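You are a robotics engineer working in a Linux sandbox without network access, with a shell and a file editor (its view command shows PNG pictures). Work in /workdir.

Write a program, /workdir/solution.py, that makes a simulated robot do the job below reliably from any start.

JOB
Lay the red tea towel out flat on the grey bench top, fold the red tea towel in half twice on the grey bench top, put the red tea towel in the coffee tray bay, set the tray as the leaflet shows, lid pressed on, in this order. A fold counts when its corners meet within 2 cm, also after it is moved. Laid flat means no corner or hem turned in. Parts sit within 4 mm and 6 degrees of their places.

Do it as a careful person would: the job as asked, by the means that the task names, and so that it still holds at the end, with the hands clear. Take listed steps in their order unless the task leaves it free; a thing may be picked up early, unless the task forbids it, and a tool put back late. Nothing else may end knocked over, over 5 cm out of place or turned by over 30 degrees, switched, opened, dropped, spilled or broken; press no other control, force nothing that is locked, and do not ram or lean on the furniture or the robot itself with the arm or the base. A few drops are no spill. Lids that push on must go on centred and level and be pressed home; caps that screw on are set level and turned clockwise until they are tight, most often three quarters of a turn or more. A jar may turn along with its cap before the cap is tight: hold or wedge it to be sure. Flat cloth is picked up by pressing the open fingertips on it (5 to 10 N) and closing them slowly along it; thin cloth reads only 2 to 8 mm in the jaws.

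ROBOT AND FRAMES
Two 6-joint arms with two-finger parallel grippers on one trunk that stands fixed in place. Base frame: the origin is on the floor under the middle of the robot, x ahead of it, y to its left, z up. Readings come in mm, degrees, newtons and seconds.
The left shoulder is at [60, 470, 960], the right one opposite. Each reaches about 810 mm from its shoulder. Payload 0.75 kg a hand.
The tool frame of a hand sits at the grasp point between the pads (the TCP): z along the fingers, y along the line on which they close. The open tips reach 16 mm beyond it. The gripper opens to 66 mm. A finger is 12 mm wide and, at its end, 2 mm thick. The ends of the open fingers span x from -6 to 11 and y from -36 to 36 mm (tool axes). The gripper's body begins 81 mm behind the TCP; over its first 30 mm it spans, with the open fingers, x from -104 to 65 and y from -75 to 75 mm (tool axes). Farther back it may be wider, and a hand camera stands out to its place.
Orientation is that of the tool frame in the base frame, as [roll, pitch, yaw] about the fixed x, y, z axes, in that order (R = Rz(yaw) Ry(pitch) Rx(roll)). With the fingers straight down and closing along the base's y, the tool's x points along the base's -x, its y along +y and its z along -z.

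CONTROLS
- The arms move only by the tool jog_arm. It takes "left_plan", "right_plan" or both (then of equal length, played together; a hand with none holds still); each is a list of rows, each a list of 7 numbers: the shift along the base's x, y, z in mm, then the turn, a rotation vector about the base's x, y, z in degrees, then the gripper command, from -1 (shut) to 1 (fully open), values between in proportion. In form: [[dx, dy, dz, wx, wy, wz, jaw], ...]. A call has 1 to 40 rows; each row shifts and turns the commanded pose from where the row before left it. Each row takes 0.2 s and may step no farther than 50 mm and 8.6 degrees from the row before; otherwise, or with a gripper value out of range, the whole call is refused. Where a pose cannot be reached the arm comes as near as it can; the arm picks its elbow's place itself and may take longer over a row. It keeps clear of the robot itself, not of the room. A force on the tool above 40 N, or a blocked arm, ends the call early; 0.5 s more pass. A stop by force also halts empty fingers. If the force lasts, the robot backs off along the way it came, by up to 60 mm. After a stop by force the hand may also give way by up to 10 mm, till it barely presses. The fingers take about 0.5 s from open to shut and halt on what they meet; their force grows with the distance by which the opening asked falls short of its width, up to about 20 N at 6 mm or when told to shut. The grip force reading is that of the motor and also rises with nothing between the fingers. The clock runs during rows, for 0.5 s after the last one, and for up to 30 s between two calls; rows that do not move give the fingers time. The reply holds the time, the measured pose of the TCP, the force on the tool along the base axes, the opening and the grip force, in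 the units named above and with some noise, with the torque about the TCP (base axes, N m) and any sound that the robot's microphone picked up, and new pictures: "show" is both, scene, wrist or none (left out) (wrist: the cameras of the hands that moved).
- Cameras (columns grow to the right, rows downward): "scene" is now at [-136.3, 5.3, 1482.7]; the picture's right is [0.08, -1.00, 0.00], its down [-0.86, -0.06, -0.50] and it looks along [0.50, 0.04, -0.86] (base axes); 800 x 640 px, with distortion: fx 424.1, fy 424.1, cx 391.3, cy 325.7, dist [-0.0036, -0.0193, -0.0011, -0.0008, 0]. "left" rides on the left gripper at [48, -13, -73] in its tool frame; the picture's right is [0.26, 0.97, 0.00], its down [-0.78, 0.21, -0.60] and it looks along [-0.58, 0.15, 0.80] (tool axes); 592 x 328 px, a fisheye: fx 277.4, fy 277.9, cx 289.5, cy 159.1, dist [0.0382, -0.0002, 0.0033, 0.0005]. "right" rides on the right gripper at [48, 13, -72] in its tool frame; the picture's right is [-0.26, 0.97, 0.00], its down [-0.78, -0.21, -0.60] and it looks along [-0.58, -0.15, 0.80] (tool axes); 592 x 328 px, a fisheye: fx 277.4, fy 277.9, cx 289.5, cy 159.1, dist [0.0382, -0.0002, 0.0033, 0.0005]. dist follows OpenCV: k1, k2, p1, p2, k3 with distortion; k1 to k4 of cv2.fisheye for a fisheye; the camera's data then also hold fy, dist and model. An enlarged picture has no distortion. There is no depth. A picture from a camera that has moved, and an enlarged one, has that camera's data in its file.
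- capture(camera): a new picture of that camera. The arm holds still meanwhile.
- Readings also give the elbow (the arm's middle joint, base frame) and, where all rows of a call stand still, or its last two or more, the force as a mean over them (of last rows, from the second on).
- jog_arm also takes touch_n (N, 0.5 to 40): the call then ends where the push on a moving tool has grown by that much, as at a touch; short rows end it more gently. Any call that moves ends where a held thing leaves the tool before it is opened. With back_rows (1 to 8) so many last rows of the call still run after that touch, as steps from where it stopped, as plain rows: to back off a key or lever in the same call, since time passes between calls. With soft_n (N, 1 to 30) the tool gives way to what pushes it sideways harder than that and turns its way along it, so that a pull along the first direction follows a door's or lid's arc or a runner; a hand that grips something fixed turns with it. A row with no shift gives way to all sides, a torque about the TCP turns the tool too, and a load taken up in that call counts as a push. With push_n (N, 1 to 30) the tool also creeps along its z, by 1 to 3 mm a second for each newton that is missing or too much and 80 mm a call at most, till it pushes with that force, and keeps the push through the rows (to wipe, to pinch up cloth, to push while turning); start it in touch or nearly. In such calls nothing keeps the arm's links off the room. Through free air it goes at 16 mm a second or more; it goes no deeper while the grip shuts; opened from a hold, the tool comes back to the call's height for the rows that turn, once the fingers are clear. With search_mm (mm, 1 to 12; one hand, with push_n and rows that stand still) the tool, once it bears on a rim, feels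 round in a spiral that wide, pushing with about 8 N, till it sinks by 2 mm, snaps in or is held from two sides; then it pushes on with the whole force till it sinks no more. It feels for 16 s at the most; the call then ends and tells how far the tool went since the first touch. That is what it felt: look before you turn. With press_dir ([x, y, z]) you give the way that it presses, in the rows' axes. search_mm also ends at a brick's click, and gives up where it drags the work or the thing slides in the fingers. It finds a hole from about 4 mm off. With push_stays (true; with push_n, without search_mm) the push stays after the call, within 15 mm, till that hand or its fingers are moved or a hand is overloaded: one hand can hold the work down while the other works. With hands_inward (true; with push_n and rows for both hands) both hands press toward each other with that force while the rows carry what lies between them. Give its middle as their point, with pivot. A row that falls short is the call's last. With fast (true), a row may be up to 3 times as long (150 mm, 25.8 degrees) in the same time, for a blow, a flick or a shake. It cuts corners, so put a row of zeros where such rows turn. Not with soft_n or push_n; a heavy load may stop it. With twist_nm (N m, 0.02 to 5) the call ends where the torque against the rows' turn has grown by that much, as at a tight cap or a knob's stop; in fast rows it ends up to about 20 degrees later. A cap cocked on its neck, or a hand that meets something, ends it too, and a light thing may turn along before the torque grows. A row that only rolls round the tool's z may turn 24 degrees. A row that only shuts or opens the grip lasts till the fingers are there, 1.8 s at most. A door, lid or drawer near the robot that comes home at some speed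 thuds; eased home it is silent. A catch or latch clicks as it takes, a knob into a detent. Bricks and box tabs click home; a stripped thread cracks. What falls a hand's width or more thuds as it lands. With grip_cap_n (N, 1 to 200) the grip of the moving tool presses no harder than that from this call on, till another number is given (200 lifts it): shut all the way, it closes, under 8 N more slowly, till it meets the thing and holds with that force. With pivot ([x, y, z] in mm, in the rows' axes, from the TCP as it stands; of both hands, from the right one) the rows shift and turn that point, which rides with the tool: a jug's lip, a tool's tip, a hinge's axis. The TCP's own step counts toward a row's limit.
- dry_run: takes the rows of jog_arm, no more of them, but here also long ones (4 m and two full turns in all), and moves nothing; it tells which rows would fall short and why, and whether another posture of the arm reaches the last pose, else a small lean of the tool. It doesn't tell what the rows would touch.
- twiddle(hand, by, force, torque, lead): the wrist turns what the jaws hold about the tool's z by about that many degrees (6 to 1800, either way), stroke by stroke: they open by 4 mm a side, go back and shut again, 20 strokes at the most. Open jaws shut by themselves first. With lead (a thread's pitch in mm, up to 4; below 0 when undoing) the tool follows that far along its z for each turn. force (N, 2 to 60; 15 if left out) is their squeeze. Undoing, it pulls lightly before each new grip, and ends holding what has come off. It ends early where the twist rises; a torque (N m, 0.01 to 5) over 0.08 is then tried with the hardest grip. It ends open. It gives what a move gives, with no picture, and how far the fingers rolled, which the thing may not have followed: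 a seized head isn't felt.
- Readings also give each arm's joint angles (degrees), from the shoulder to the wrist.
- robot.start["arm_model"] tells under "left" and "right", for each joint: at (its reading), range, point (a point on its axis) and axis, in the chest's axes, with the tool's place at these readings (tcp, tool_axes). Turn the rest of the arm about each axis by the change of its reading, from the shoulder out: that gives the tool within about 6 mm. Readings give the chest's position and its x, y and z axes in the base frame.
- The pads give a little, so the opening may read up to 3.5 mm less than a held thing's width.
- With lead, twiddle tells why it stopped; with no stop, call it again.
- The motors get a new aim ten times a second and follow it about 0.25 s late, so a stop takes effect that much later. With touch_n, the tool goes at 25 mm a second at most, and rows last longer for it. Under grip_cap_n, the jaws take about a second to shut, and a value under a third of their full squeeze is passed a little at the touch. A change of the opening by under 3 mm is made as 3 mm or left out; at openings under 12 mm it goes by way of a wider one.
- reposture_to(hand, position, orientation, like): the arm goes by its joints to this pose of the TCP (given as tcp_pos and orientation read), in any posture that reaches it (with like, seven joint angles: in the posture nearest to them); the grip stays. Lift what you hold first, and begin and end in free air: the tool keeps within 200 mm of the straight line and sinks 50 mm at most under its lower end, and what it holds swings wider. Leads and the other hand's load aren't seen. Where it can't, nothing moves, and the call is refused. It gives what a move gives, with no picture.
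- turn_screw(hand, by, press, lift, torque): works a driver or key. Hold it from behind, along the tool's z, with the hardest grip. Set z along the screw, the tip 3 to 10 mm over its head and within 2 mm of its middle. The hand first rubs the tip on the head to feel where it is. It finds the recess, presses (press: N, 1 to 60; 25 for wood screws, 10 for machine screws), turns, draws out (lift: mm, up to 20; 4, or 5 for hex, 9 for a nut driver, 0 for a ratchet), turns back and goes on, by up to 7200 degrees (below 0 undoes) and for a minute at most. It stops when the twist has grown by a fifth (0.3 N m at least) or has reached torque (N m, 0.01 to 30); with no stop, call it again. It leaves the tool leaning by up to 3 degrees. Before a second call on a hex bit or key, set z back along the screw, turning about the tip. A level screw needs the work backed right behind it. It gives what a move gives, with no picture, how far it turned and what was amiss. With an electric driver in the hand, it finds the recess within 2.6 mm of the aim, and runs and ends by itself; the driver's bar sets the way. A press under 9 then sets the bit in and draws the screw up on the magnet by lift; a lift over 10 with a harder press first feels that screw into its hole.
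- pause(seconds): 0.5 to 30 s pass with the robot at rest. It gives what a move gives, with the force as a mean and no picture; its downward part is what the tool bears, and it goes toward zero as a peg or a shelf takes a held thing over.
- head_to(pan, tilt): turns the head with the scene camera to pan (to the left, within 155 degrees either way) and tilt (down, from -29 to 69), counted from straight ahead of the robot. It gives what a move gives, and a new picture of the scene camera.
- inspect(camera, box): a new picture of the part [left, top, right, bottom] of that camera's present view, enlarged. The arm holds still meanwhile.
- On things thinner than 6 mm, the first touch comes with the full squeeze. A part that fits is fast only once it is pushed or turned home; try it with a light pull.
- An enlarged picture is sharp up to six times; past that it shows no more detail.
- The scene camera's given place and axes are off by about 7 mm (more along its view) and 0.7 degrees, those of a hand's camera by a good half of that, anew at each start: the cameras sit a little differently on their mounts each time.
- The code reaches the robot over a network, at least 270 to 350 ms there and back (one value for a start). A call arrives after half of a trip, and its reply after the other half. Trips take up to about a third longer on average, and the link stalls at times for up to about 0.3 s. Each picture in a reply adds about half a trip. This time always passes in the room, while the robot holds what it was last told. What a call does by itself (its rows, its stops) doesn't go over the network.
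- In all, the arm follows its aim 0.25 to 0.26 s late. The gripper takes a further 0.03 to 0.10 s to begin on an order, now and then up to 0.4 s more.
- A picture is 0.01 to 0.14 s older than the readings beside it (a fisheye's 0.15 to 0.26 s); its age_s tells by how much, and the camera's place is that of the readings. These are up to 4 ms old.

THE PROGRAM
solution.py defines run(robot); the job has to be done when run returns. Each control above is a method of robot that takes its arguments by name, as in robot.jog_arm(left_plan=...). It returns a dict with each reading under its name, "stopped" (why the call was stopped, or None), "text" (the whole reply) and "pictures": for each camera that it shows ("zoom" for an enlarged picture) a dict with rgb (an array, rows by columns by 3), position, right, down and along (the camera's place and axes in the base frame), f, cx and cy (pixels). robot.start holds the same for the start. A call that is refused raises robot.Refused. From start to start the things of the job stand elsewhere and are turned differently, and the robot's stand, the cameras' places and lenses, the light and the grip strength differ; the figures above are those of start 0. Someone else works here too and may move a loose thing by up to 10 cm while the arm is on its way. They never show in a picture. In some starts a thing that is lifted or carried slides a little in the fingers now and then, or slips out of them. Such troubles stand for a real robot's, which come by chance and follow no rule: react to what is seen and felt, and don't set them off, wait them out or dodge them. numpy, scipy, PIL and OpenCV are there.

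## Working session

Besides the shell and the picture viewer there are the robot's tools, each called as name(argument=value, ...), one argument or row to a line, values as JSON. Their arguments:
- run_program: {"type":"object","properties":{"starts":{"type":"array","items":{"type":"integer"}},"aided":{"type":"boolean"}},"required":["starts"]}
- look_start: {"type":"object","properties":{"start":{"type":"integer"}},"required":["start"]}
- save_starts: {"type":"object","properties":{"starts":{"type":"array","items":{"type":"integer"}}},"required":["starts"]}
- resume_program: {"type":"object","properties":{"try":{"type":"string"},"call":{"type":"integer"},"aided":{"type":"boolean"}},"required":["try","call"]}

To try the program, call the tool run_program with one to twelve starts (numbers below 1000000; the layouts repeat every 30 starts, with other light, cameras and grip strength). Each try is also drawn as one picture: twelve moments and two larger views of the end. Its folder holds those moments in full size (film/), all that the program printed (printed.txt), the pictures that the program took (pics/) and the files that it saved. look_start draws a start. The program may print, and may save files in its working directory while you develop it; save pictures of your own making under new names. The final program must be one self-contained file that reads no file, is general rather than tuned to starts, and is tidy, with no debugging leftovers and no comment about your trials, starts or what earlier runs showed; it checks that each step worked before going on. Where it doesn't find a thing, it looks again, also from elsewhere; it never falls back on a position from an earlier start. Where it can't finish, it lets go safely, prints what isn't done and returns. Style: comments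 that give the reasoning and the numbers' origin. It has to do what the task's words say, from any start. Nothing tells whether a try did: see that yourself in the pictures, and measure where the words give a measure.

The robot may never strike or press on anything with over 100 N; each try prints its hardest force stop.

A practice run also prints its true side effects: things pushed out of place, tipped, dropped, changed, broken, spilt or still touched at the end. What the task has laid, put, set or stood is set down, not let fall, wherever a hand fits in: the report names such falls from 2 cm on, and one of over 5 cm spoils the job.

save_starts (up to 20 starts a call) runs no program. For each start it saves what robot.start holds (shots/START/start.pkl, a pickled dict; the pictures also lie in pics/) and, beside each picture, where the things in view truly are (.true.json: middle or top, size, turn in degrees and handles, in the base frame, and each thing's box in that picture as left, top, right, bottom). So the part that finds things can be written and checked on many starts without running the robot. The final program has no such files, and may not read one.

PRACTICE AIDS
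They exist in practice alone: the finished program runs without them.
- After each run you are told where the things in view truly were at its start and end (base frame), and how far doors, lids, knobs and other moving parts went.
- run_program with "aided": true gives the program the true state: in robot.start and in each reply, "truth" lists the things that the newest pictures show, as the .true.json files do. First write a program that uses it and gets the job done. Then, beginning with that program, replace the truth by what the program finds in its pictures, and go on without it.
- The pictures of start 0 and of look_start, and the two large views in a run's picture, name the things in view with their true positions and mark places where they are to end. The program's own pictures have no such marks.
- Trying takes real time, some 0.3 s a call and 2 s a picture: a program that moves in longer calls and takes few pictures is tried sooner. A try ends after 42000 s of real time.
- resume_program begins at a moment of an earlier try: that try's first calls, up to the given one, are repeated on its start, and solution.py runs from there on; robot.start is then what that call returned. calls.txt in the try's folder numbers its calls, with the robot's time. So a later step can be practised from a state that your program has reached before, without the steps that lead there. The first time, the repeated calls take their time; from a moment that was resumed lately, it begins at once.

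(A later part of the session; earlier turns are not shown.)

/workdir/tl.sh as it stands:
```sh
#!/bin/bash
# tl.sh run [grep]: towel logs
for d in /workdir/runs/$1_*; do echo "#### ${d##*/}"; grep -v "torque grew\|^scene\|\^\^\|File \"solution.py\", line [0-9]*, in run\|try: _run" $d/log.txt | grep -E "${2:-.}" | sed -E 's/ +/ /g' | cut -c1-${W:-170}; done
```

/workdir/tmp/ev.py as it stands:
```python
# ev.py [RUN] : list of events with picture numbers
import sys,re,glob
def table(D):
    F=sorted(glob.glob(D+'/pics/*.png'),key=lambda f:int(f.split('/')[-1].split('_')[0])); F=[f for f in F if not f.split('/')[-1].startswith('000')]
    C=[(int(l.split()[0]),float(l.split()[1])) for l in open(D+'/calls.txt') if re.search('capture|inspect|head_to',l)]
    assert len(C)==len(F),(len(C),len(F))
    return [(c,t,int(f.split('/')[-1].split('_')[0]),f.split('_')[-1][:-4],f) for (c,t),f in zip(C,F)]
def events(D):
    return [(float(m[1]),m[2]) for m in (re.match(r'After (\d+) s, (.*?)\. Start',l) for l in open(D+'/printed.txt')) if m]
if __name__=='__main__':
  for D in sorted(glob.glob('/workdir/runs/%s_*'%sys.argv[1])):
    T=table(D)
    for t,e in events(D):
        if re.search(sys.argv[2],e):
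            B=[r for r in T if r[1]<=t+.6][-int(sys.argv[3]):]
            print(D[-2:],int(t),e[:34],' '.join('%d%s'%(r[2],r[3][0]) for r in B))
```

```bash
cd /workdir && W=130 ./tl.sh 178 "scoop|FOLD2|CHECK" | head -120; cat dev/dbg.py | head -80; cat dev/wrap.py
```

```text
#### 178_start100
332 CHECK 10 true 9 (9 2 z2) 5,1 9,0 0,3
332 CHECK 2 true 12 (11 2 z3) 1,0 1,1
332 CHECK 10 the first fold i
367 scoop a14 w 2.5 f 31
401 FOLD2 t=739 UV (0 0 1) (-7 -16 5) (10 -17 1) (-9 -2 2) top 21 MAX 24
402 CHECK 4 true 24 (20 17 z4) 1,0 1,4
402 CHECK 15 the second fold 
444 CHECK 4 true 18 (15 11 z6) 0,1 0,4
444 CHECK 8 the fold came ap
450 CHECK 12 true 18 (15 11 z6) 12,1 0,4
450 CHECK 12 the corners do n
#### 178_start101
352 CHECK 7 true 5 (4 3 z2) 4,0 3,2 8,0
352 CHECK 5 true 3 (2 2 z2) 1,2 5,0
352 CHECK 7 the first fold i
389 scoop a14 w 2.4 f 32
423 FOLD2 t=794 UV (0 0 1) (-9 -14 3) (-4 -13 1) (4 2 3) top 17 MAX 20
424 CHECK 22 true 20 (12 16 z2) 8,0 2,17 15,0 10,3
424 CHECK 22 the second fold 
1211 CHECK 62 true 107 (47 94 z20) 8,61 16,0
1211 CHECK 79 true 410 (409 116 z20) 1,76 21,0
1211 CHECK 79 the first fold i
#### 178_start102
236 CHECK 6 true 11 (10 3 z2) 6,0 0,0
236 CHECK 15 true 16 (3 10 z12) 14,0 0,5
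236 CHECK 15 the first fold i
271 scoop a14 w 3.0 f 5
305 FOLD2 t=571 UV (1 28 3) (0 0 1) (-14 -7 1) (11 24 1) top 18 MAX 40
306 CHECK 41 true 40 (25 35 z2) 16,0 0,31 26,0 12,6
306 CHECK 41 the second fold 
824 CHECK 7 true 6 (6 1 z2) 8,1 3,3
824 CHECK 3 true 6 (1 6 z1) 3,0 3,1
824 CHECK 7 the first fold i
858 scoop a14 w 2.2 f 33
892 FOLD2 t=1616 UV (0 0 1) (28 28 1) (22 28 3) (14 5 3) top 30 MAX 39
893 CHECK 40 true 39 (28 28 z2) 13,0 1,27 29,0 15,3
893 CHECK 40 the second fold 
1156 CHECK 24 true 28 (24 12 z5) 22,9 0,1
1156 CHECK 35 true 23 (19 5 z12) 35,4 3,8
1156 CHECK 35 the first fold i
#### 178_start91
344 CHECK 5 true 3 (2 2 z2) 0,0 4,0
344 CHECK 5 true 6 (2 0 z6) 2,1 5,0
344 CHECK 5 the first fold i
392 scoop a14 w 2.5 f 19
426 FOLD2 t=780 UV (0 0 1) (-4 -13 3) (3 -6 1) (2 2 2) top 17 MAX 16
427 CHECK 14 true 16 (7 15 z2) 3,0 5,11 11,2
427 CHECK 14 the second fold 
469 CHECK 2 true 7 (4 4 z5) 0,3
469 CHECK 2 the fold came ap
475 CHECK 3 true 7 (4 4 z5) 0,1 1,3
475 CHECK 3 the corners do n
#### 178_start92
222 UNDONE t=405 a corner could not be scooped up 
569 CHECK 12 true 11 (10 2 z4) 6,0 9,3 0,8
569 CHECK 20 true 16 (14 7 z1) 0,6 4,6 18,0
569 CHECK 20 the first fold i
1210 CHECK 6 true 6 (6 1 z2) 6,0 3,3
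1210 CHECK 13 true 10 (7 7 z0) 0,2 3,6 11,0
1210 CHECK 13 the first fold i
1247 scoop a14 w 0.0 f 25
1259 scoop a14 w 3.7 f 5
1293 FOLD2 t=2360 UV (0 0 1) (-43 -34 26) (-26 -34 20) (-14 -8 3) top 34 MAX 60
1294 CHECK 16 true 60 (43 34 z25) 13,7 16,0 3,4
1294 CHECK 33 the second fold 
#### 178_start93
352 CHECK 8 true 6 (5 3 z2) 0,0 6,0 2,5
352 CHECK 6 true 5 (4 1 z3) 1,5 3,0
352 CHECK 8 the first fold i
386 scoop a14 w 2.7 f 26
420 FOLD2 t=795 UV (4 -16 5) (0 0 1) (3 7 1) (-12 -19 8) top 23 MAX 30
421 CHECK 18 true 30 (16 26 z7) 17,0 19,0 4,6
421 CHECK 18 the second fold 
464 CHECK 15 true 24 (14 19 z3) 13,1 18,0 8,3
464 CHECK 15 the fold came ap
470 CHECK 15 true 24 (14 19 z3) 13,0 0,7 13,0
470 CHECK 15 the corners do n
#### 178_start94
361 CHECK 3 true 9 (7 3 z5) 0,0 0,3
361 CHECK 8 true 6 (5 3 z1) 1,0 2,6 6,1
361 CHECK 8 the first fold i
412 scoop a14 w 2.7 f 33
446 FOLD2 t=821 UV (6 5 3) (4 -11 2) (1 -13 3) (0 0 1) top 19 MAX 18
447 CHECK 5 true 18 (6 18 z2) 0,1 3,4
447 CHECK 12 the second fold 
913 CHECK 35 true 36 (14 34 z1) 2,30 13,0 0,32
913 CHECK 6 true 23 (15 17 z2) 6,0 0,0
913 CHECK 35 the first fold i
1204 CHECK 1 true 6 (4 3 z3) 0,1 1,0
1204 CHECK 6 true 4 (0 3 z2) 2,1 5,4
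1204 CHECK 6 the first fold i
1252 scoop a14 w 2.4 f 33
1286 FOLD2 t=2352 UV (0 0 1) (-3 -22 7) (13 -15 1) (-4 2 2) top 22 MAX 24
1287 CHECK 19 true 24 (17 23 z6) 0,2 16,0 3,11
1287 CHECK 19 the second fold 
#### 178_start95
373 CHECK 9 true 5 (4 3 z1) 2,0 4,3 10,0
373 CHECK 4 true 4 (3 3 z1) 3,0 6,0
373 CHECK 9 the first fold i
409 scoop a14 w 2.5 f 24
443 FOLD2 t=863 UV (4 4 2) (8 -3 3) (3 -10 4) (0 0 1) top 29 MAX 15
444 CHECK 12 true 15 (8 14 z3) 2,2 7,4 2,12
444 CHECK 12 the second fold 
487 CHECK 10 true 6 (5 4 z5) 0,4 6,1 0,9
487 CHECK 10 the fold came ap
493 CHECK 8 true 6 (5 4 z5) 5,2 2,2 0,7
493 CHECK 8 the corners do n
#### 178_start96
699 UNDONE t=1329 a corner could not be scooped up 
1207 UNDONE t=2300 a corner could not be scooped up 
#### 178_start97
435 CHECK 10 true 8 (6 0 z6) 7,3 8,4 4,9
435 CHECK 9 true 11 (11 1 z2) 11,0 5,1
435 CHECK 10 the first fold i
472 scoop a14 w 2.2 f 33
506 FOLD2 t=943 UV (-29 -17 6) (0 0 1) (-1 3 3) (-24 -4 5) top 26 MAX 34
507 CHECK 34 true 34 (29 20 z5) 1,0 28,0 2,19
507 CHECK 34 the second fold 
919 CHECK 4 true 4 (2 1 z3) 4,0 6,1
import pickle
np.set_printoptions(precision=1,suppress=True,linewidth=170)
_f=open('log.txt','w'); _n=[0]
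def L(*a): print(*a,file=_f,flush=True)
_call=Bot.call
class Cut(Exception): pass
def _c(self,control,**k):
    if self.now['clock']>P.get('T',1e9): raise Cut()
    r=_call(self,control,**k); _n[0]+=1; _b[0]=self
    if r.get('stopped'): L('   STOP',_n[0],r['stopped'][:100])
    for l in r['text'].split('\n'):
        if 'sound' in l or 'short' in l: L('   ',_n[0],l[:140])
    for a in ('left','right'):
        q=self.now[a+'_joint angles']; bad=q[5]<0 or abs(q[4])>170
        if bad!=_flip.get(a,False): L('   FLIP',_n[0],a,q); _flip[a]=bad
    return r
_b=[0]; _flip={}; P={}; _t=[]
Bot.call=_c
def st(a,tag=''): L(_n[0],tag,a.bot.now['clock'],a.name[0],'p',a.p,'F',a.force,'w',a.width,a.bot.now[a.name+'_grasp_force'])
def towel(b):
    t=[x for x in b.now.get('truth',[]) if x['name']=='red tea towel']
    return t[0] if t else None
def pt(b,tag=''):
    t=towel(b); L(_n[0],tag,'t=%.0f'%b.now['clock'],t and ' '.join('%d,%d,%d'%(c[0],c[1],c[2]-740) for c in t['own_corners'])+' top %d open %.2f'%(t['top_z']-740,t['lies_open']))
def corners(b): return np.array(towel(b)['own_corners'],float) if towel(b) else np.zeros((4,3))
def near(b,p):
    C=corners(b); return flat(C[np.argmin(np.hypot(*(C-p)[:,:2].T))])
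def thing(b,n): return [x for x in b.now['truth'] if x['name']==n][0]
def look(b,tag,yc=-30):
    v=b.zoom(vec(430,yc,740),400); s=Spread(v); pt(b,tag)
    L('  area %.0f'%(s.area/1000),[(c.point[:2].astype(int).tolist(),int(c.angle),int(c.blunt)) for c in s.corners]); return s
_k=[0]
def dbg(im): _k[0]+=1; cv2.imwrite('dbg%03d.png'%_k[0],im)
def show(v,item,curves=None):
    im=v.rgb[...,::-1].copy()
    for c,col in ((curves,(255,0,255)),(item.shape.outline(item.pose[None],v.position),(0,255,0))):
        if c is not None:
            for p in v.pixel(c).reshape(-1,2):
                if abs(p).max()<2000: cv2.circle(im,tuple(int(x) for x in p*16),12,col,-1,cv2.LINE_AA,4)
    _k[0]+=1; cv2.imwrite('dbg%03d_%03d.jpg'%(_k[0],_n[0]),im)
def tr(b,item,goal):
    if 'truth' not in b.now: return
    T=[x for x in b.now['truth'] if x['name'] in('espresso cup','sugar pot','milk flask','sugar pot lid') and (x['name']=='sugar pot lid')==(item.kind=='lid')]; t=[x for x in b.now['truth'] if x['name']=='coffee tray']
    if not T or not t: return
    c=(item.top+item.foot)/2; x=min(T,key=lambda x:dist(x['centre'],c)); rings=placed(RINGS,[*t[0]['centre'][:2],t[0]['yaw']+90]); ring=min(rings,key=lambda r:dist(r,goal.top))
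    tt=vec(*x['centre'])-at_height(ring,(goal.top+goal.foot)[2]/2); L('      true',tt,x['foot_top_z'] if item.kind=='lid' and 'foot_top_z' in x else '','tilt',x['tilt'],'%.0f'%item.tilt,'ERR',c-(goal.top+goal.foot)/2-tt)
def drawn(v,curves):
    im=v.rgb[...,::-1].copy()
    for p in np.nan_to_num(v.pixel(curves).reshape(-1,2)):
        if abs(p).max()<2000: cv2.circle(im,tuple(int(x) for x in p*16),12,(255,0,255),-1,cv2.LINE_AA,4)
    return im
def pf(b,tag='',*_):
    if 'truth' not in b.now: return
    if not towel(b) or tag in('held','down'): b.call('capture',camera='scene')
    t=towel(b)
    if not t: return
    C=corners(b); D=np.linalg.norm(C[:,None]-C,axis=2); o=np.sort(D[np.triu_indices(4,1)])
    y=[x for x in b.now['truth'] if x['name']=='coffee tray bay']; K=np.array(t['corners'])[:,:2]
    L(_n[0],tag,'t=%.0f'%b.now['clock'],' '.join('%d,%d,%d'%(c[0],c[1],c[2]-740) for c in C),'top %d open %.2f'%(t['top_z']-740,t['lies_open']),'GAP',*(o[[0,1,5]].round() if o[5]<100 else o[:2].round()),*(['bay',K.min(0)-y[0]['top'][:2],K.max(0)-y[0]['top'][:2]] if y and tag[:3]=='BAY' else []))
SITES={265.4:([440.4,52.2,.4],[659.6,-27.5,-.1],218,290,87,[422.7,589.3,-6.4],-4),361.8:([489.2,-104.4,-.5],[711,-187.1,-1.7],268,293,0,[482.7,426,-2.9],-4.7),
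882.6:([413.8,-43.5,-.6],[632.9,-121.3,-2],236,290,0,[412.9,515,-.3],11.6),408.8:([460,7.6,.7],[699.3,-87.2,-.3],237,290,43,[451.4,569.9,-1.8],4.7),
247.8:([397.1,-154.1,.3],[623.6,-242.8,-1.2],222,284,-21,[425.7,380.8,5.8],2.2),266.9:([447.5,-96.9,-.2],[675.8,-194.1,-2.1],225,290,0,[448.7,450.3,-1.2],10)}
def resumed(b):
    b.call('head_to',pan=8,tilt=47); t=np.array(thing(b,'coffee tray')['centre'][:2])
    home,leaflet,edge,near,middle,tray,e=min(SITES.values(),key=lambda s:dist(s[5],t))
    s=Site.__new__(Site); s.bot=b; s.home,s.leaflet,s.tray=vec(*home),vec(*leaflet),vec(*tray); s.edge,s.near,s.middle,s.aside=edge,near,middle,home[1]+545
    b.scene_error[2]=e; return s
def crease(view,end,h,width,half):
    u=toward(h); M=sample(view,votes(view),grid(at_height(end-half*u,BENCH+2),u,toward(h+90),60,int(width/2))); n=M.shape[1]
    return np.array([half+60-int(np.argmin(M[:,k].sum(1).cumsum())) for k in (slice(n-45,n-15),slice(15,45))])
def held(a,hem):
    a.look()
    if not towel(a.bot): return
    C=corners(a.bot); C=C[np.linalg.norm(C-a.tips,axis=1)<70]; s=np.sign(a.R[:,1]@hem.inward)
    L('     HOLD',a.name[0],'a%d d%d'%(hem.along,hem.depth),'w %.1f f %.0f'%(a.width,a.bot.now[a.name+'_grasp_force']),*['(%.0f %.0f %.0f)'%tuple((c-a.tips)@a.R*(1,s,-1)) for c in C])
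def uv(b,h,tag=''):
    if not towel(b): return
    C=corners(b); z=C[:,2]-740; C=(C-C[np.argmin(z+1e-3*np.arange(4))])@about_z(h); D=np.linalg.norm(C[:,None]-C,axis=2)
    L(_n[0],tag,'UV',*['(%.0f %.0f %.0f)'%(c[0],c[1],k) for c,k in zip(C,z)],'top %d MAX %.0f'%(towel(b)['top_z']-740,D.max()))
def snap(b,tag,p,size=133):
_run=run
def run(robot):
    P.update(PARAMS)
    try: _run(robot)
    except Cut: L('CUT')
    except Exception:
        import traceback; L(traceback.format_exc()[-900:])
```

```bash
cd /workdir && cat tmp/fl.py; grep -n "def bites" -A8 dev/dbg.py; python3 tmp/fl.py 177; python3 tmp/fl.py 178; cat tmp/sh.py
```

```text
import glob,re,sys
for run in sys.argv[1:]:
  print('== run',run)
  for D in sorted(glob.glob('/workdir/runs/%s_*'%run)):
    L=open(D+'/log.txt').read().split('\n')
    for i,l in enumerate(L):
        if 'LONG HEM' in l:
            B=' '.join(L[i+1:i+8]); t=re.search(r'taut \S+ (.*?) +BITE',B); b=re.findall(r'BITE \w (\S+)',B); s=re.search(r'sides short \[(.*?)\]',B)
            j=max(k for k in range(i) if 'DIAGONAL' in L[k]); c=[re.search(r'catch (\w).* w (\S+) true d \[ *(\d+)',x) for x in L[:j] if 'catch' in x]; c=[x.groups() for x in c if x and float(x[2])>.3][-2:]
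            h=[x for x in L[:i] if 'HOLD' in x][-1].split()[1]
            if s and len(b)==2:
                m=max(map(float,s[1].split())); k=[x for x in c if x[0]!=h]
                print(D[-2:],'keep',*(k[0] if k else ''),'bite k/p',*(b if h=='r' else b[::-1]),'F',t and re.findall(r'\((\d+)',t[1]),'short %.0f'%m)
89:def bites(b):
90-    C=corners(b)
91-    for a in (b.left,b.right):
92-        D=C[np.argsort(-a.side*C[:,1])[:2]]; D=D[np.argsort(D[:,2])]; L('   BITE',a.name[0],'%.0f'%(295-(a.tips[2]-D[0,2])),*['%.0f'%x for x in (D[1]-a.tips)*(1,a.side,1)],'%.0f'%np.linalg.norm(D[1]-D[0]))
93-def checked(b,v,c,u,w,ends,gap):
94-    C=corners(b); C=C[np.argsort(np.linalg.norm(C-c,axis=1))]; C=C[:2] if dist(C[2],c)>300 else C; _k[0]+=1
95-    L(_n[0],'   CHECK %.0f true %.0f (%.0f %.0f z%.0f)'%(gap,np.linalg.norm(C[:,None]-C,axis=2).max(),np.ptp(C@u),np.ptp(C@w),np.ptp(C[:,2])),*['%d,%d'%e for e in ends])
96-    pickle.dump((v.__dict__,C,c,u,w),open('check%03d.pkl'%_n[0],'wb'))
== run 177
79 keep bite k/p 79 26 F ['20'] short 49
80 keep l 1.7 31 bite k/p 97 22 F ['18'] short 62
80 keep l 1.2 33 bite k/p 26 20 F ['7', '8', '13'] short 3
81 keep bite k/p 17 9 F ['12'] short 3
81 keep r 1.8 23 bite k/p 29 5 F ['9', '20'] short 36
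82 keep l 1.5 25 bite k/p 80 4 F ['9', '14', '19'] short 131
83 keep l 1.7 29 bite k/p 113 38 F ['10', '13'] short 65
83 keep r 1.7 78 bite k/p 30 27 F ['16'] short 8
84 keep r 1.9 85 bite k/p 2 7 F ['21'] short 0
85 keep r 1.6 98 bite k/p 63 11 F ['8', '9', '13'] short 7
85 keep r 1.9 83 bite k/p 65 14 F ['9', '12', '19'] short 57
86 keep r 1.9 48 bite k/p 100 42 F ['14'] short 81
86 keep r 1.6 154 bite k/p 40 20 F ['14', '20'] short 3
87 keep bite k/p 58 14 F ['20', '18', '24'] short 60
88 keep l 1.9 17 bite k/p 70 12 F ['22'] short 46
88 keep l 1.5 67 bite k/p 70 12 F ['20'] short 13
89 keep l 1.8 27 bite k/p 48 11 F ['9', '15'] short 14
90 keep r 1.9 111 bite k/p 86 -1 F ['8', '11', '20'] short 11
90 keep r 1.7 110 bite k/p 60 19 F ['8', '9', '12'] short 6
== run 178
00 keep l 1.7 32 bite k/p 69 9 F ['8', '10', '12'] short 55
01 keep l 1.6 22 bite k/p 78 10 F ['16', '18'] short 65
01 keep l 1.6 63 bite k/p 185 37 F ['8', '10', '11', '15'] short 127
01 keep l 1.6 35 bite k/p 60 26 F ['27'] short 100
01 keep l 1.6 17 bite k/p 75 9 F ['11', '14', '20'] short -3
02 keep l 1.9 26 bite k/p 17 36 F ['9', '15'] short 4
02 keep r 2.6 76 bite k/p 77 5 F ['12', '19'] short 73
02 keep r 1.5 172 bite k/p 98 10 F ['16'] short 33
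02 keep r 1.9 60 bite k/p 40 3 F ['9', '18'] short 3
91 keep l 1.2 23 bite k/p 121 22 F ['6', '12', '17'] short 64
92 keep r 1.9 35 bite k/p 97 27 F ['30'] short 44
92 keep r 1.7 165 bite k/p 74 3 F ['5', '9', '12'] short 17
92 keep l 1.9 25 bite k/p 78 24 F ['20'] short 392
92 keep l 1.5 26 bite k/p 78 21 F ['16', '23'] short 88
92 keep r 1.5 24 bite k/p 76 4 F ['10', '19'] short 32
93 keep r 2.7 86 bite k/p 79 19 F ['15'] short 73
94 keep r 1.9 109 bite k/p 85 16 F ['17'] short 45
94 keep r 1.9 94 bite k/p 114 29 F ['7', '7', '8', '8'] short 79
94 keep r 1.1 14 bite k/p 84 19 F ['7', '14'] short 6
95 keep l 1.6 25 bite k/p 56 2 F ['8', '13', '19'] short 17
96 keep l 1.7 39 bite k/p 125 22 F ['22'] short 122
96 keep r 2.3 103 bite k/p 91 23 F ['37'] short 68
96 keep l 2.0 96 bite k/p 48 28 F ['15', '22'] short 22
97 keep r 1.6 47 bite k/p 111 15 F ['9', '15', '21'] short 28
97 keep r 1.9 43 bite k/p 101 7 F ['10', '14'] short 82
98 keep l 0.8 26 bite k/p 82 5 F ['12', '18'] short 10
98 keep l 2.0 10 bite k/p 69 -3 F ['28'] short 34
99 keep l 1.7 28 bite k/p 95 13 F ['4', '13'] short 62
99 keep l 2.0 33 bite k/p 64 19 F ['8', '11'] short 30
99 keep l 1.7 39 bite k/p 73 11 F ['8', '8', '10', '17'] short 53
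99 keep l 1.7 64 bite k/p 22 28 F ['20'] short 10
# sh.py RUN regex back(list of offsets from last picture at/before the log line) cols [from to]
import sys,re,glob,cv2,numpy as np
sys.path.insert(0,'/workdir/tmp')
from ev import table
run,rx,offs,cols=sys.argv[1],sys.argv[2],[int(x) for x in sys.argv[3].split(',')],int(sys.argv[4])
G=[]
for D in sorted(glob.glob('/workdir/runs/%s_*'%run)):
    T=table(D); last=0
    for l in open(D+'/log.txt'):
        m=re.match(r'(\d+) ',l)
        if m: last=int(m[1])
        if re.search(rx,l):
            i=max(k for k,r in enumerate(T) if r[0]<=last)
            if i+max(offs)<len(T): G.append([(D[-2:],T[i+o]) for o in offs])
if len(sys.argv)>5: G=[G[int(k)] for p in sys.argv[5].split(',') for k in range(int(p.split('-')[0]),min(len(G),int(p.split('-')[-1])+1))]
w=1600//cols; ims=[]
for g in G:
    for s,r in g:
        im=cv2.imread(r[4]); im=cv2.resize(im,(w,int(w*im.shape[0]/im.shape[1])),interpolation=cv2.INTER_AREA)
        cv2.putText(im,'%s:%d'%(s,r[2]),(3,14),0,.5,(0,255,255),1); ims.append(im)
rows=[]
for i in range(0,len(ims),cols):
    r=ims[i:i+cols]; h=max(x.shape[0] for x in r); o=np.zeros((h,w*cols,3),np.uint8)
    for j,x in enumerate(r): o[:x.shape[0],j*w:(j+1)*w]=x
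    rows.append(o)
cv2.imwrite('/workdir/tmp/m.png',np.vstack(rows)); print(len(G))
```

```bash
cd /workdir && sed -n 1,403p dev/core.py | grep -v '^$' | sed -n 60,340p
```

```text
        """The same picture from a camera shifted (mm) and turned (degrees) about its own axes."""
        view = copy.copy(self)
        view.position = self.position + self.axes @ error[:3]
        view.axes = self.axes @ Rotation.from_rotvec(error[3:], degrees=True).as_matrix()
        return view
    def _bend(self, xy):
        x, y = xy[..., 0], xy[..., 1]
        k1, k2, p1, p2, k3 = self.k
        r2 = x * x + y * y
        s = 1 + r2 * (k1 + r2 * (k2 + r2 * k3))
        return np.stack([x * s + 2 * p1 * x * y + p2 * (r2 + 2 * x * x),
                         y * s + p1 * (r2 + 2 * y * y) + 2 * p2 * x * y], -1)
    def _spread(self, t):
        return 1 + sum(k * t ** (2 * i + 2) for i, k in enumerate(self.k))
    def pixel(self, points):
        d = (np.asarray(points, float) - self.position) @ self.axes
        if self.fisheye:
            r = np.hypot(d[..., 0], d[..., 1]) + 1e-9
            t = np.arctan2(r, d[..., 2])
            xy = d[..., :2] * (t * self._spread(t) / r)[..., None]
        else:
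            xy = self._bend(d[..., :2] / np.maximum(d[..., 2:], 1e-3))
        return self.centre + self.f * xy
    def ray(self, uv):
        seen = (np.asarray(uv, float) - self.centre) / self.f
        if self.fisheye:
            r = np.linalg.norm(seen, axis=-1, keepdims=True) + 1e-9
            t = r
            for _ in range(6):
                t = r / self._spread(t)
            d = np.concatenate([seen / r * np.sin(t), np.cos(t)], -1)
        else:
            xy = seen
            for _ in range(6):
                xy = xy + seen - self._bend(xy)
            d = np.concatenate([xy, np.ones_like(xy[..., :1])], -1)
            d /= np.linalg.norm(d, axis=-1, keepdims=True)
        return d @ self.axes.T
    def on_level(self, uv, z):
        d = self.ray(uv)
        return self.position + d * ((z - self.position[2]) / np.minimum(d[..., 2], -1e-3))[..., None]
    def box(self, point, size):
        """The part of the picture around a point, `size` pixels wide."""
        whole = np.array(self.rgb.shape[1::-1])
        half = np.minimum(vec(size, 0.8 * size), whole) / 2
        middle = np.clip(self.pixel(point), half, whole - half)
        return [int(a) for a in (*(middle - half), *(middle + half))]
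# ---------------------------------------------------------------------------
# Arms
# ---------------------------------------------------------------------------
# Link lengths and the upper arm's crank, as robot.start["arm_model"] gives them.
UPPER_ARM, FOREARM, HAND, CRANK = 305.9, 300.0, 200.0, 11.31
TIP = 16.0          # the fingertips reach this far beyond the TCP
TIPS = vec(4, 0, TIP)
# Outline of a finger's end as its camera sees it (tool axes, y from the jaw's face), measured in a hand picture.
FINGER = np.array([[13.2, 8.5, -4], [9, 1, TIP], [9, 0.3, TIP], [-1, 0.3, TIP], [-5.4, 0.3, -9]])
FULL_WIDTH = 66.0
FINE_TWIST = 2.5    # degrees a row
# Half the play that friction leaves between aim and reading in waist, shoulder and elbow.
PLAY = vec(0.25, 0.58, 0.48)
# The joints' stiffness in N mm per degree, which matches how the force grows when the hand presses.
STIFFNESS = vec(750, 4600, 4000, 175, 650, 175)
class Arm:
    """One arm. Every move is planned from the measured pose, with the joints' play taken up."""
    def __init__(self, bot, name):
        self.bot, self.name = bot, name
        self.side = 1 if name == "left" else -1
        self.shoulder = vec(60, 470 * self.side, 960)
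        self.slack = np.zeros(3)    # the side of its play on which each joint rests, -1 to 1
        self.strain = np.zeros(6)   # how far each joint's command lies beyond it while the hand bears on something
        self.jaw = 1.0 if self.width > 30 else -1.0
        self.camera_error = np.zeros(6)
        self.creep = 0.0            # how far a scooped corner has been seen to slip along this hand's finger as it shuts
    p = property(lambda self: np.array(self.bot.now[self.name + "_tcp_pos"], float))
    R = property(lambda self: Rotation.from_euler("xyz", self.bot.now[self.name + "_orientation"], degrees=True).as_matrix())
    tips = property(lambda self: self.p + self.R @ TIPS)
    width = property(lambda self: self.bot.now[self.name + "_gripper_width"])
    force = property(lambda self: np.array(self.bot.now[self.name + "_ft_force"], float))
    def bearing(self, p):
        return heading(flat(p) - self.shoulder)
    def radial(self, p, pitch, roll=0):
        """The tool in the arm's own plane: pitch 0 is level, 90 down; roll 0 has the camera below."""
        return about_z(self.bearing(p)) @ about_y(90 + pitch) @ about_z(roll)
    def joints(self, p, R):
        """Waist, shoulder, elbow, forearm roll, wrist pitch and wrist roll for a pose."""
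        w = p - HAND * R[:, 2] - self.shoulder
        d = min(np.linalg.norm(w), UPPER_ARM + FOREARM - 0.01)
        lift = np.degrees(np.arccos((UPPER_ARM ** 2 + d * d - FOREARM ** 2) / (2 * UPPER_ARM * d)))
        bend = np.degrees(np.arccos((d * d - UPPER_ARM ** 2 - FOREARM ** 2) / (2 * UPPER_ARM * FOREARM)))
        waist = heading(w)
        shoulder = np.degrees(np.arctan2(np.hypot(w[0], w[1]), w[2])) - lift - CRANK
        M = (about_z(waist) @ about_y(shoulder + bend + CRANK)).T @ R
        pitch, roll = np.degrees(np.arccos(np.clip(M[2, 2], -1, 1))), heading(M[:, 2])
        N = (about_z(roll) @ about_y(pitch)).T @ M
        return vec(waist, shoulder, bend + CRANK, roll, pitch, heading(N[:, 0]))
    def pose(self, q):
        waist = about_z(q[0])
        fore = waist @ about_y(q[1] + q[2])
        R = fore @ about_z(q[3]) @ about_y(q[4]) @ about_z(q[5])
        upper = waist @ about_y(q[1] + CRANK)
        return self.shoulder + UPPER_ARM * upper[:, 2] + FOREARM * fore[:, 2] + HAND * R[:, 2], R
    def reaches(self, p, R):
        """True with a few degrees in hand at the shoulder (70), elbow and wrist (126, 175) limits."""
        q = self.joints(p, R)
        return q[1] < 66 and q[2] > 28 and abs(q[3]) < 168 and 8 < q[4] < 121 and abs(q[5]) < 168
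    def _aim(self, p, R):
        """The command that brings the arm to rest at a pose, given its sag and its play."""
        q = self.joints(p, R) + self.strain
        q[:3] += vec(0, -0.0022 * dist(p, self.shoulder), -0.5) + PLAY * self.slack
        return self.pose(q)
    def aims(self, way):
        """Commands for the present pose and for each (p, R) of a way."""
        p0, R0 = self.p, self.R
        out = [self._aim(p0, R0)]
        self.strain = np.zeros(6)
        for p, R in way:
            p, R = np.asarray(p, float), R0 if R is None else R
            t = 1 - min(1.0, 15 / (np.linalg.norm(p - p0) + 1e-6))
            change = (self.joints(p, R) - self.joints(p0 + (p - p0) * t, between(R0, R, t)))[:3]
            self.slack = np.where(np.abs(change) > 0.09, np.sign(change), self.slack)
            out.append(self._aim(p, R))
            p0, R0 = p, R
        return out
    def arc(self, p, R, n=8, start=None):
        """Waypoints along which all joints turn evenly, so that the wrist never flips."""
        q0, q1 = self.joints(*(start or (self.p, self.R))), self.joints(p, R)
        return [self.pose(q0 + (q1 - q0) * t) for t in np.linspace(0, 1, n + 1)[1:]]
    def move(self, *way, **how):
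        return self.bot.move({self: way}, **how)
    def go(self, p, R=None, **how):
        return self.move((p, R), **how)
    def load(self, force):
        """Press with the fingertips by so much more. Each joint takes up just its share, so they do not skid."""
        q = self.joints(self.p, self.R)
        levers = np.array([(p + R @ TIPS - self.tips) / np.radians(0.1) for p, R in map(self.pose, q + 0.1 * np.eye(6))])
        p0, R0 = self.pose(q + self.strain)
        self.strain = self.strain + levers @ force / STIFFNESS
        p1, R1 = self.pose(q + self.strain)
        if self.rows([[*(p1 - p0) / 3, *rotation_vector(R1 @ R0.T) / 3, self.jaw]] * 3 + still(self, 3))["stopped"]:
            self.strain = np.zeros(6)
        return self.strain.any()
    def settle(self, p, R, within=1.5, tries=4, **how):
        """Go to a pose and correct until the reading agrees with it."""
        for _ in range(tries):
            self.go(p, R, **how)
            if np.linalg.norm(self.p - p) < within:
                break
    def rows(self, rows, **options):
        return self.bot.rows({self: rows}, **options)
    def grip(self, width, **options):
        return self.rows([[0, 0, 0, 0, 0, 0, jaw_for(width)]], **options)
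    def swing(self, p, R, **how):
        return self.move(*self.arc(p, R), **how)
    def look(self):
        return View(self.bot.call("capture", camera=self.name)["pictures"][self.name]).corrected(self.camera_error)
    def zoom(self, point, size):
        reply = self.bot.call("inspect", camera=self.name, box=self.look().box(point, size))
        return View(reply["pictures"]["zoom"]).corrected(self.camera_error)
    def calibrate(self):
        """Find the open fingertips in the hand's picture and put its camera right by them.
        The fingers are dark, so this needs something lighter behind them; it tells whether that was so."""
        view = View(self.bot.call("capture", camera=self.name)["pictures"][self.name])
        light = np.log(cv2.GaussianBlur(view.rgb.max(2).astype(np.float32), (0, 0), 0.7) + 10)
        points, seen, search = [], [], 26
        for side in (-1, 1):
            outline = self.p + ((FINGER + [0, self.width / 2, 0]) * [1, side, 1]) @ self.R.T
            uv = view.pixel(outline)
            left, top = origin = np.floor(uv.min(0)).astype(int) - 5
            columns, rows = np.ceil(uv.max(0)).astype(int) + 6 - origin
            edge = np.zeros((rows, columns), np.float32)
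            for a, b in zip(uv[:-1], uv[1:]):
                outward = 1.5 * side * unit([a[1] - b[1], b[0] - a[0]])
                for point in np.linspace(a, b, 2 * int(np.linalg.norm(b - a)) + 2):
                    for sign in (1, -1):
                        edge[tuple(np.round(point + sign * outward - origin).astype(int)[::-1])] += sign
            window = light[top - search:top + rows + search, left - search:left + columns + search]
            _, contrast, _, at = cv2.minMaxLoc(cv2.matchTemplate(window, edge / edge.clip(0).sum(), cv2.TM_CCORR))
            if contrast < 0.4:
                return False
            points.append(outline[2])
            seen.append(uv[2] + at - search)
        likely = vec(2.5, 2.5, 4, 0.35, 0.35, 0.35)     # the size of the mount's errors, as specified
        self.camera_error = least_squares(
            lambda e: np.concatenate([(view.corrected(e).pixel(points) - seen).ravel(), e / likely]), np.zeros(6)).x
        return True
def still(arm, n):
    return [[0, 0, 0, 0, 0, 0, arm.jaw]] * n
def jaw_for(width):
    return float(np.clip(2 * width / FULL_WIDTH - 1, -1, 1))
class Undone(Exception):
    """A step did not come out as it should."""
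class Bot:
    """The robot with its latest readings."""
    def __init__(self, robot):
        self.robot = robot
        self.now = dict(robot.start)
        self.scene = self.facing = None
        self.scene_error = np.zeros(6)
        self.left, self.right = Arm(self, "left"), Arm(self, "right")
    clock = property(lambda self: self.now["clock"])
    def call(self, control, **arguments):
        reply = getattr(self.robot, control)(**arguments)
        self.now.update(reply)
        if "scene" in reply.get("pictures", {}):
            self.scene = View(reply["pictures"]["scene"]).corrected(self.scene_error)
        return reply
    def rows(self, plans, **options):
        for arm, rows in plans.items():
            arm.jaw = rows[-1][6]
        return self.call("jog_arm", **{arm.name + "_plan": np.array(rows, float).tolist() for arm, rows in plans.items()},
                         **options)
    def move(self, ways, step=35, twist=7.5, width=None, **options):
        """Move one arm or both in step through their waypoints; `step` is mm per 0.2 s row."""
        aims = {arm: arm.aims(way) for arm, way in ways.items()}
        plans, heads_for = {arm: [] for arm in ways}, []
        for i in range(len(next(iter(ways.values())))):
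            legs = {arm: np.concatenate([a[i + 1][0] - a[i][0], rotation_vector(a[i + 1][1] @ a[i][1].T)])
                    for arm, a in aims.items()}
            n = int(np.ceil(max(max(np.linalg.norm(leg[:3]) / step, np.linalg.norm(leg[3:]) / twist, 1)
                                for leg in legs.values())))
            for arm, leg in legs.items():
                if width is not None:
                    arm.jaw = jaw_for(width)
                plans[arm] += [(leg / n).tolist() + [arm.jaw]] * n
            heads_for += [i] * n
        for first in range(0, len(heads_for), 40):
            reply = self.rows({arm: rows[first:first + 40] for arm, rows in plans.items()}, **options)
            short = re.search(r"out of reach\D*row (\d+)", reply["text"])
            if reply["stopped"] or short:
                break
        if short and not reply["stopped"]:
            # A row that falls short ends its call. Its waypoint is tried again in finer turns, which a nearly
            # straight wrist needs, and after that it is left out.
            i = heads_for[first + int(short[1]) - 1] + (twist == FINE_TWIST)
            if i <= heads_for[-1]:
                return self.move({arm: way[i:] for arm, way in ways.items()}, step, FINE_TWIST, width, **options)
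        return reply
    def face(self, pan, tilt):
        if (pan, tilt) != self.facing:
            self.call("head_to", pan=pan, tilt=tilt)
            self.facing = pan, tilt
    def zoom(self, point, size):
        """An enlarged picture, `size` scene pixels wide, around a point."""
        reply = self.call("inspect", camera="scene", box=self.scene.box(point, size))
        return View(reply["pictures"]["zoom"]).corrected(self.scene_error)
def look_for(bot, name, pan, tilt, find):
    """What `find` returns with the head turned so. Where it finds nothing, the head looks again from either side."""
    for aside, lower in ((0, 0), (20, 4), (-20, -4)):
        bot.face(pan + aside, tilt + lower)
        try:
            found = find()
        except Undone:
            continue
        if found is not None:
            bot.face(pan, tilt)
            return found
    raise Undone(name + " is not in sight")
```

```bash
cd /workdir && python3 tmp/sh.py 178 "LONG HEM" 1 4 0-11
```

```text
12
```

View /workdir/tmp/m.png

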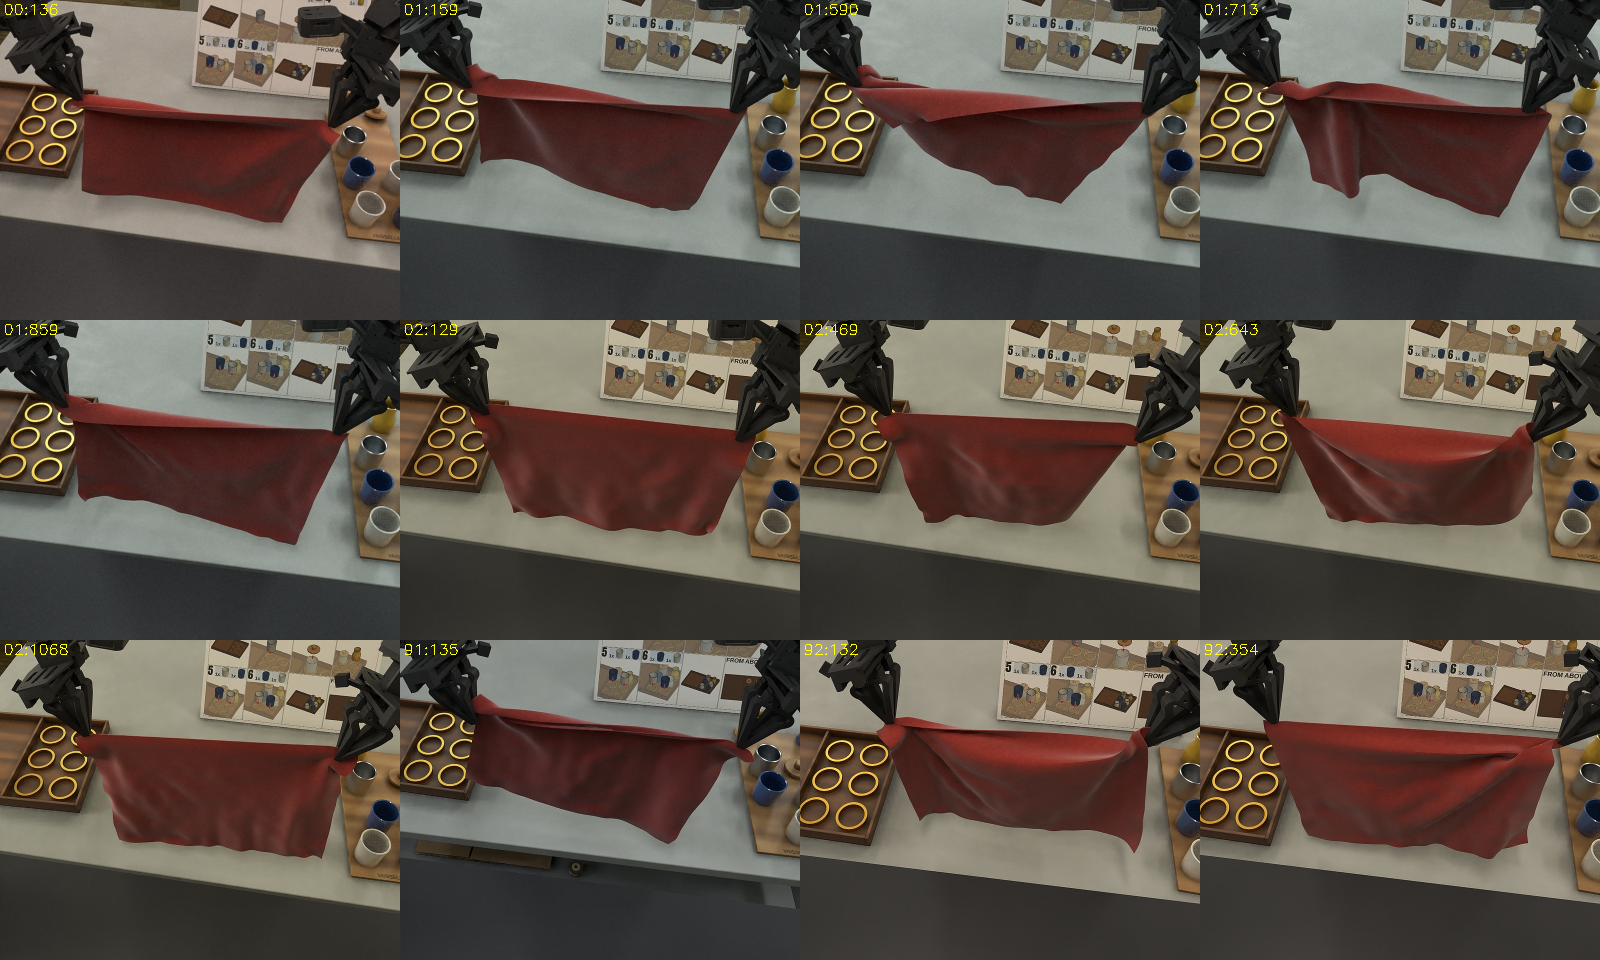

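```bash
cd /workdir && for d in runs/178_*; do grep -A4 "LONG HEM" $d/log.txt | grep -E "BITE|taut" | tr -s ' ' | paste - - - | sed "s/^/${d: -2} /" | cut -c1-150; done
```

```text
00  taut 332/334 1.8(8.5) 4.3(10.8) 9.6(12.5)	 BITE l 69 -18 5 -1 226	 BITE r 9 -8 18 -7 281
01  taut 332/334 5.9(16.6) 10.4(18.0)	 BITE l 78 5 29 13 230	 BITE r 10 1 18 10 297
01  taut 332/335 1.6(8.1) 2.2(10.0) 3.8(11.8) 10.7(15.4)	 BITE l 185 -18 -40 -65 136	 BITE r 37 7 25 12 291
01  taut 332/325 17.4(27.2)	 BITE l 60 -14 26 5 243	 BITE r 26 -2 15 3 272
01  taut 332/334 1.9(11.5) 7.3(14.7) 16.6(20.2)	 BITE l 75 -1 17 -5 215	 BITE r 9 1 18 5 293
02  taut 332/333 3.6(9.6) 10.3(15.4)	 BITE l 17 -1 23 7 286	 BITE r 36 6 27 23 282
02  taut 332/330 3.6(12.2) 13.7(19.3)	 BITE l 5 -5 15 -12 281	 BITE r 77 8 20 30 273
02  taut 332/324 15.5(16.1)	 BITE l 10 7 25 -6 284	 BITE r 98 15 33 7 207
02  taut 332/333 3.5(9.0) 12.7(18.9)	 BITE l 3 -0 16 -10 283	 BITE r 40 7 34 16 271
91  taut 332/335 4.2(6.3) 7.2(12.5) 14.8(17.5)	 BITE l 121 19 -11 34 219	 BITE r 22 -13 22 -7 274
92  taut 332/322 20.8(30.2)	 BITE l 27 -4 25 -16 255	 BITE r 97 9 28 10 214
92  taut 332/331 2.1(5.7) 1.4(9.9) 8.4(12.6)	 BITE l 3 2 21 1 295	 BITE r 74 13 10 1 224
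92  taut 332/327 13.1(20.6)	 BITE l 78 10 26 20 259	 BITE r 24 7 21 22 294
92  taut 332/333 5.9(16.3) 13.9(23.5)	 BITE l 78 7 26 9 242	 BITE r 21 2 11 15 289
92  taut 332/334 3.2(10.9) 11.5(19.2)	 BITE l 4 7 26 -10 284	 BITE r 76 1 23 10 232
93  taut 332/329 11.7(15.3)	 BITE l 19 7 1 14 291	 BITE r 79 11 32 26 243
94  taut 332/333 8.9(17.9)	 BITE l 16 -4 24 5 286	 BITE r 85 22 25 -3 211
94  taut 332/331 2.3(7.5) 2.6(7.9) 1.6(8.8) 5.5(8.7)	 BITE l 29 9 25 10 288	 BITE r 114 -8 -33 -40 148
94  taut 332/331 0.4(7.1) 8.4(14.2)	 BITE l 19 5 26 13 293	 BITE r 84 18 14 40 253
95  taut 332/332 0.7(8.9) 7.4(13.8) 17.2(19.3)	 BITE l 56 7 25 8 248	 BITE r 2 2 19 -0 294
96  taut 332/327 15.2(22.0)	 BITE l 125 -1 31 -4 198	 BITE r 22 -13 22 8 282
96  taut 332/312 28.8(37.0)	 BITE l 23 1 13 -5 267	 BITE r 91 8 30 51 262
96  taut 332/334 7.3(15.8) 16.7(22.9)	 BITE l 48 5 19 22 270	 BITE r 28 2 26 -10 257
97  taut 332/333 1.6(9.6) 7.6(15.3) 17.4(21.5)	 BITE l 15 -6 20 -1 285	 BITE r 111 17 17 5 192
97  taut 332/335 1.4(10.2) 8.2(14.8)	 BITE l 7 -3 24 -3 290	 BITE r 101 -21 16 10 219
98  taut 332/335 5.6(12.5) 13.0(18.0)	 BITE l 82 8 25 43 256	 BITE r 5 -0 9 -6 285
98  taut 332/323 19.1(28.0)	 BITE l 69 9 11 34 266	 BITE r -3 -11 20 -23 276
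99  taut 332/334 2.1(4.8) 10.1(13.5)	 BITE l 95 -18 23 15 231	 BITE r 13 -9 17 8 293
99  taut 332/335 5.1(8.1) 8.3(11.8)	 BITE l 64 -0 18 5 237	 BITE r 19 4 19 17 293
99  taut 332/334 1.7(8.2) 3.2(8.7) 4.3(10.6) 12.7(17.1)	 BITE l 73 -12 10 6 229	 BITE r 11 -1 11 8 294
99  taut 332/331 10.7(20.0)	 BITE l 22 -8 26 6 281	 BITE r 28 4 20 -10 258
```

```bash
cd /workdir && python3 tmp/sh.py 178 "near hem does not" -5,-4,0 6
```

```text
7
```

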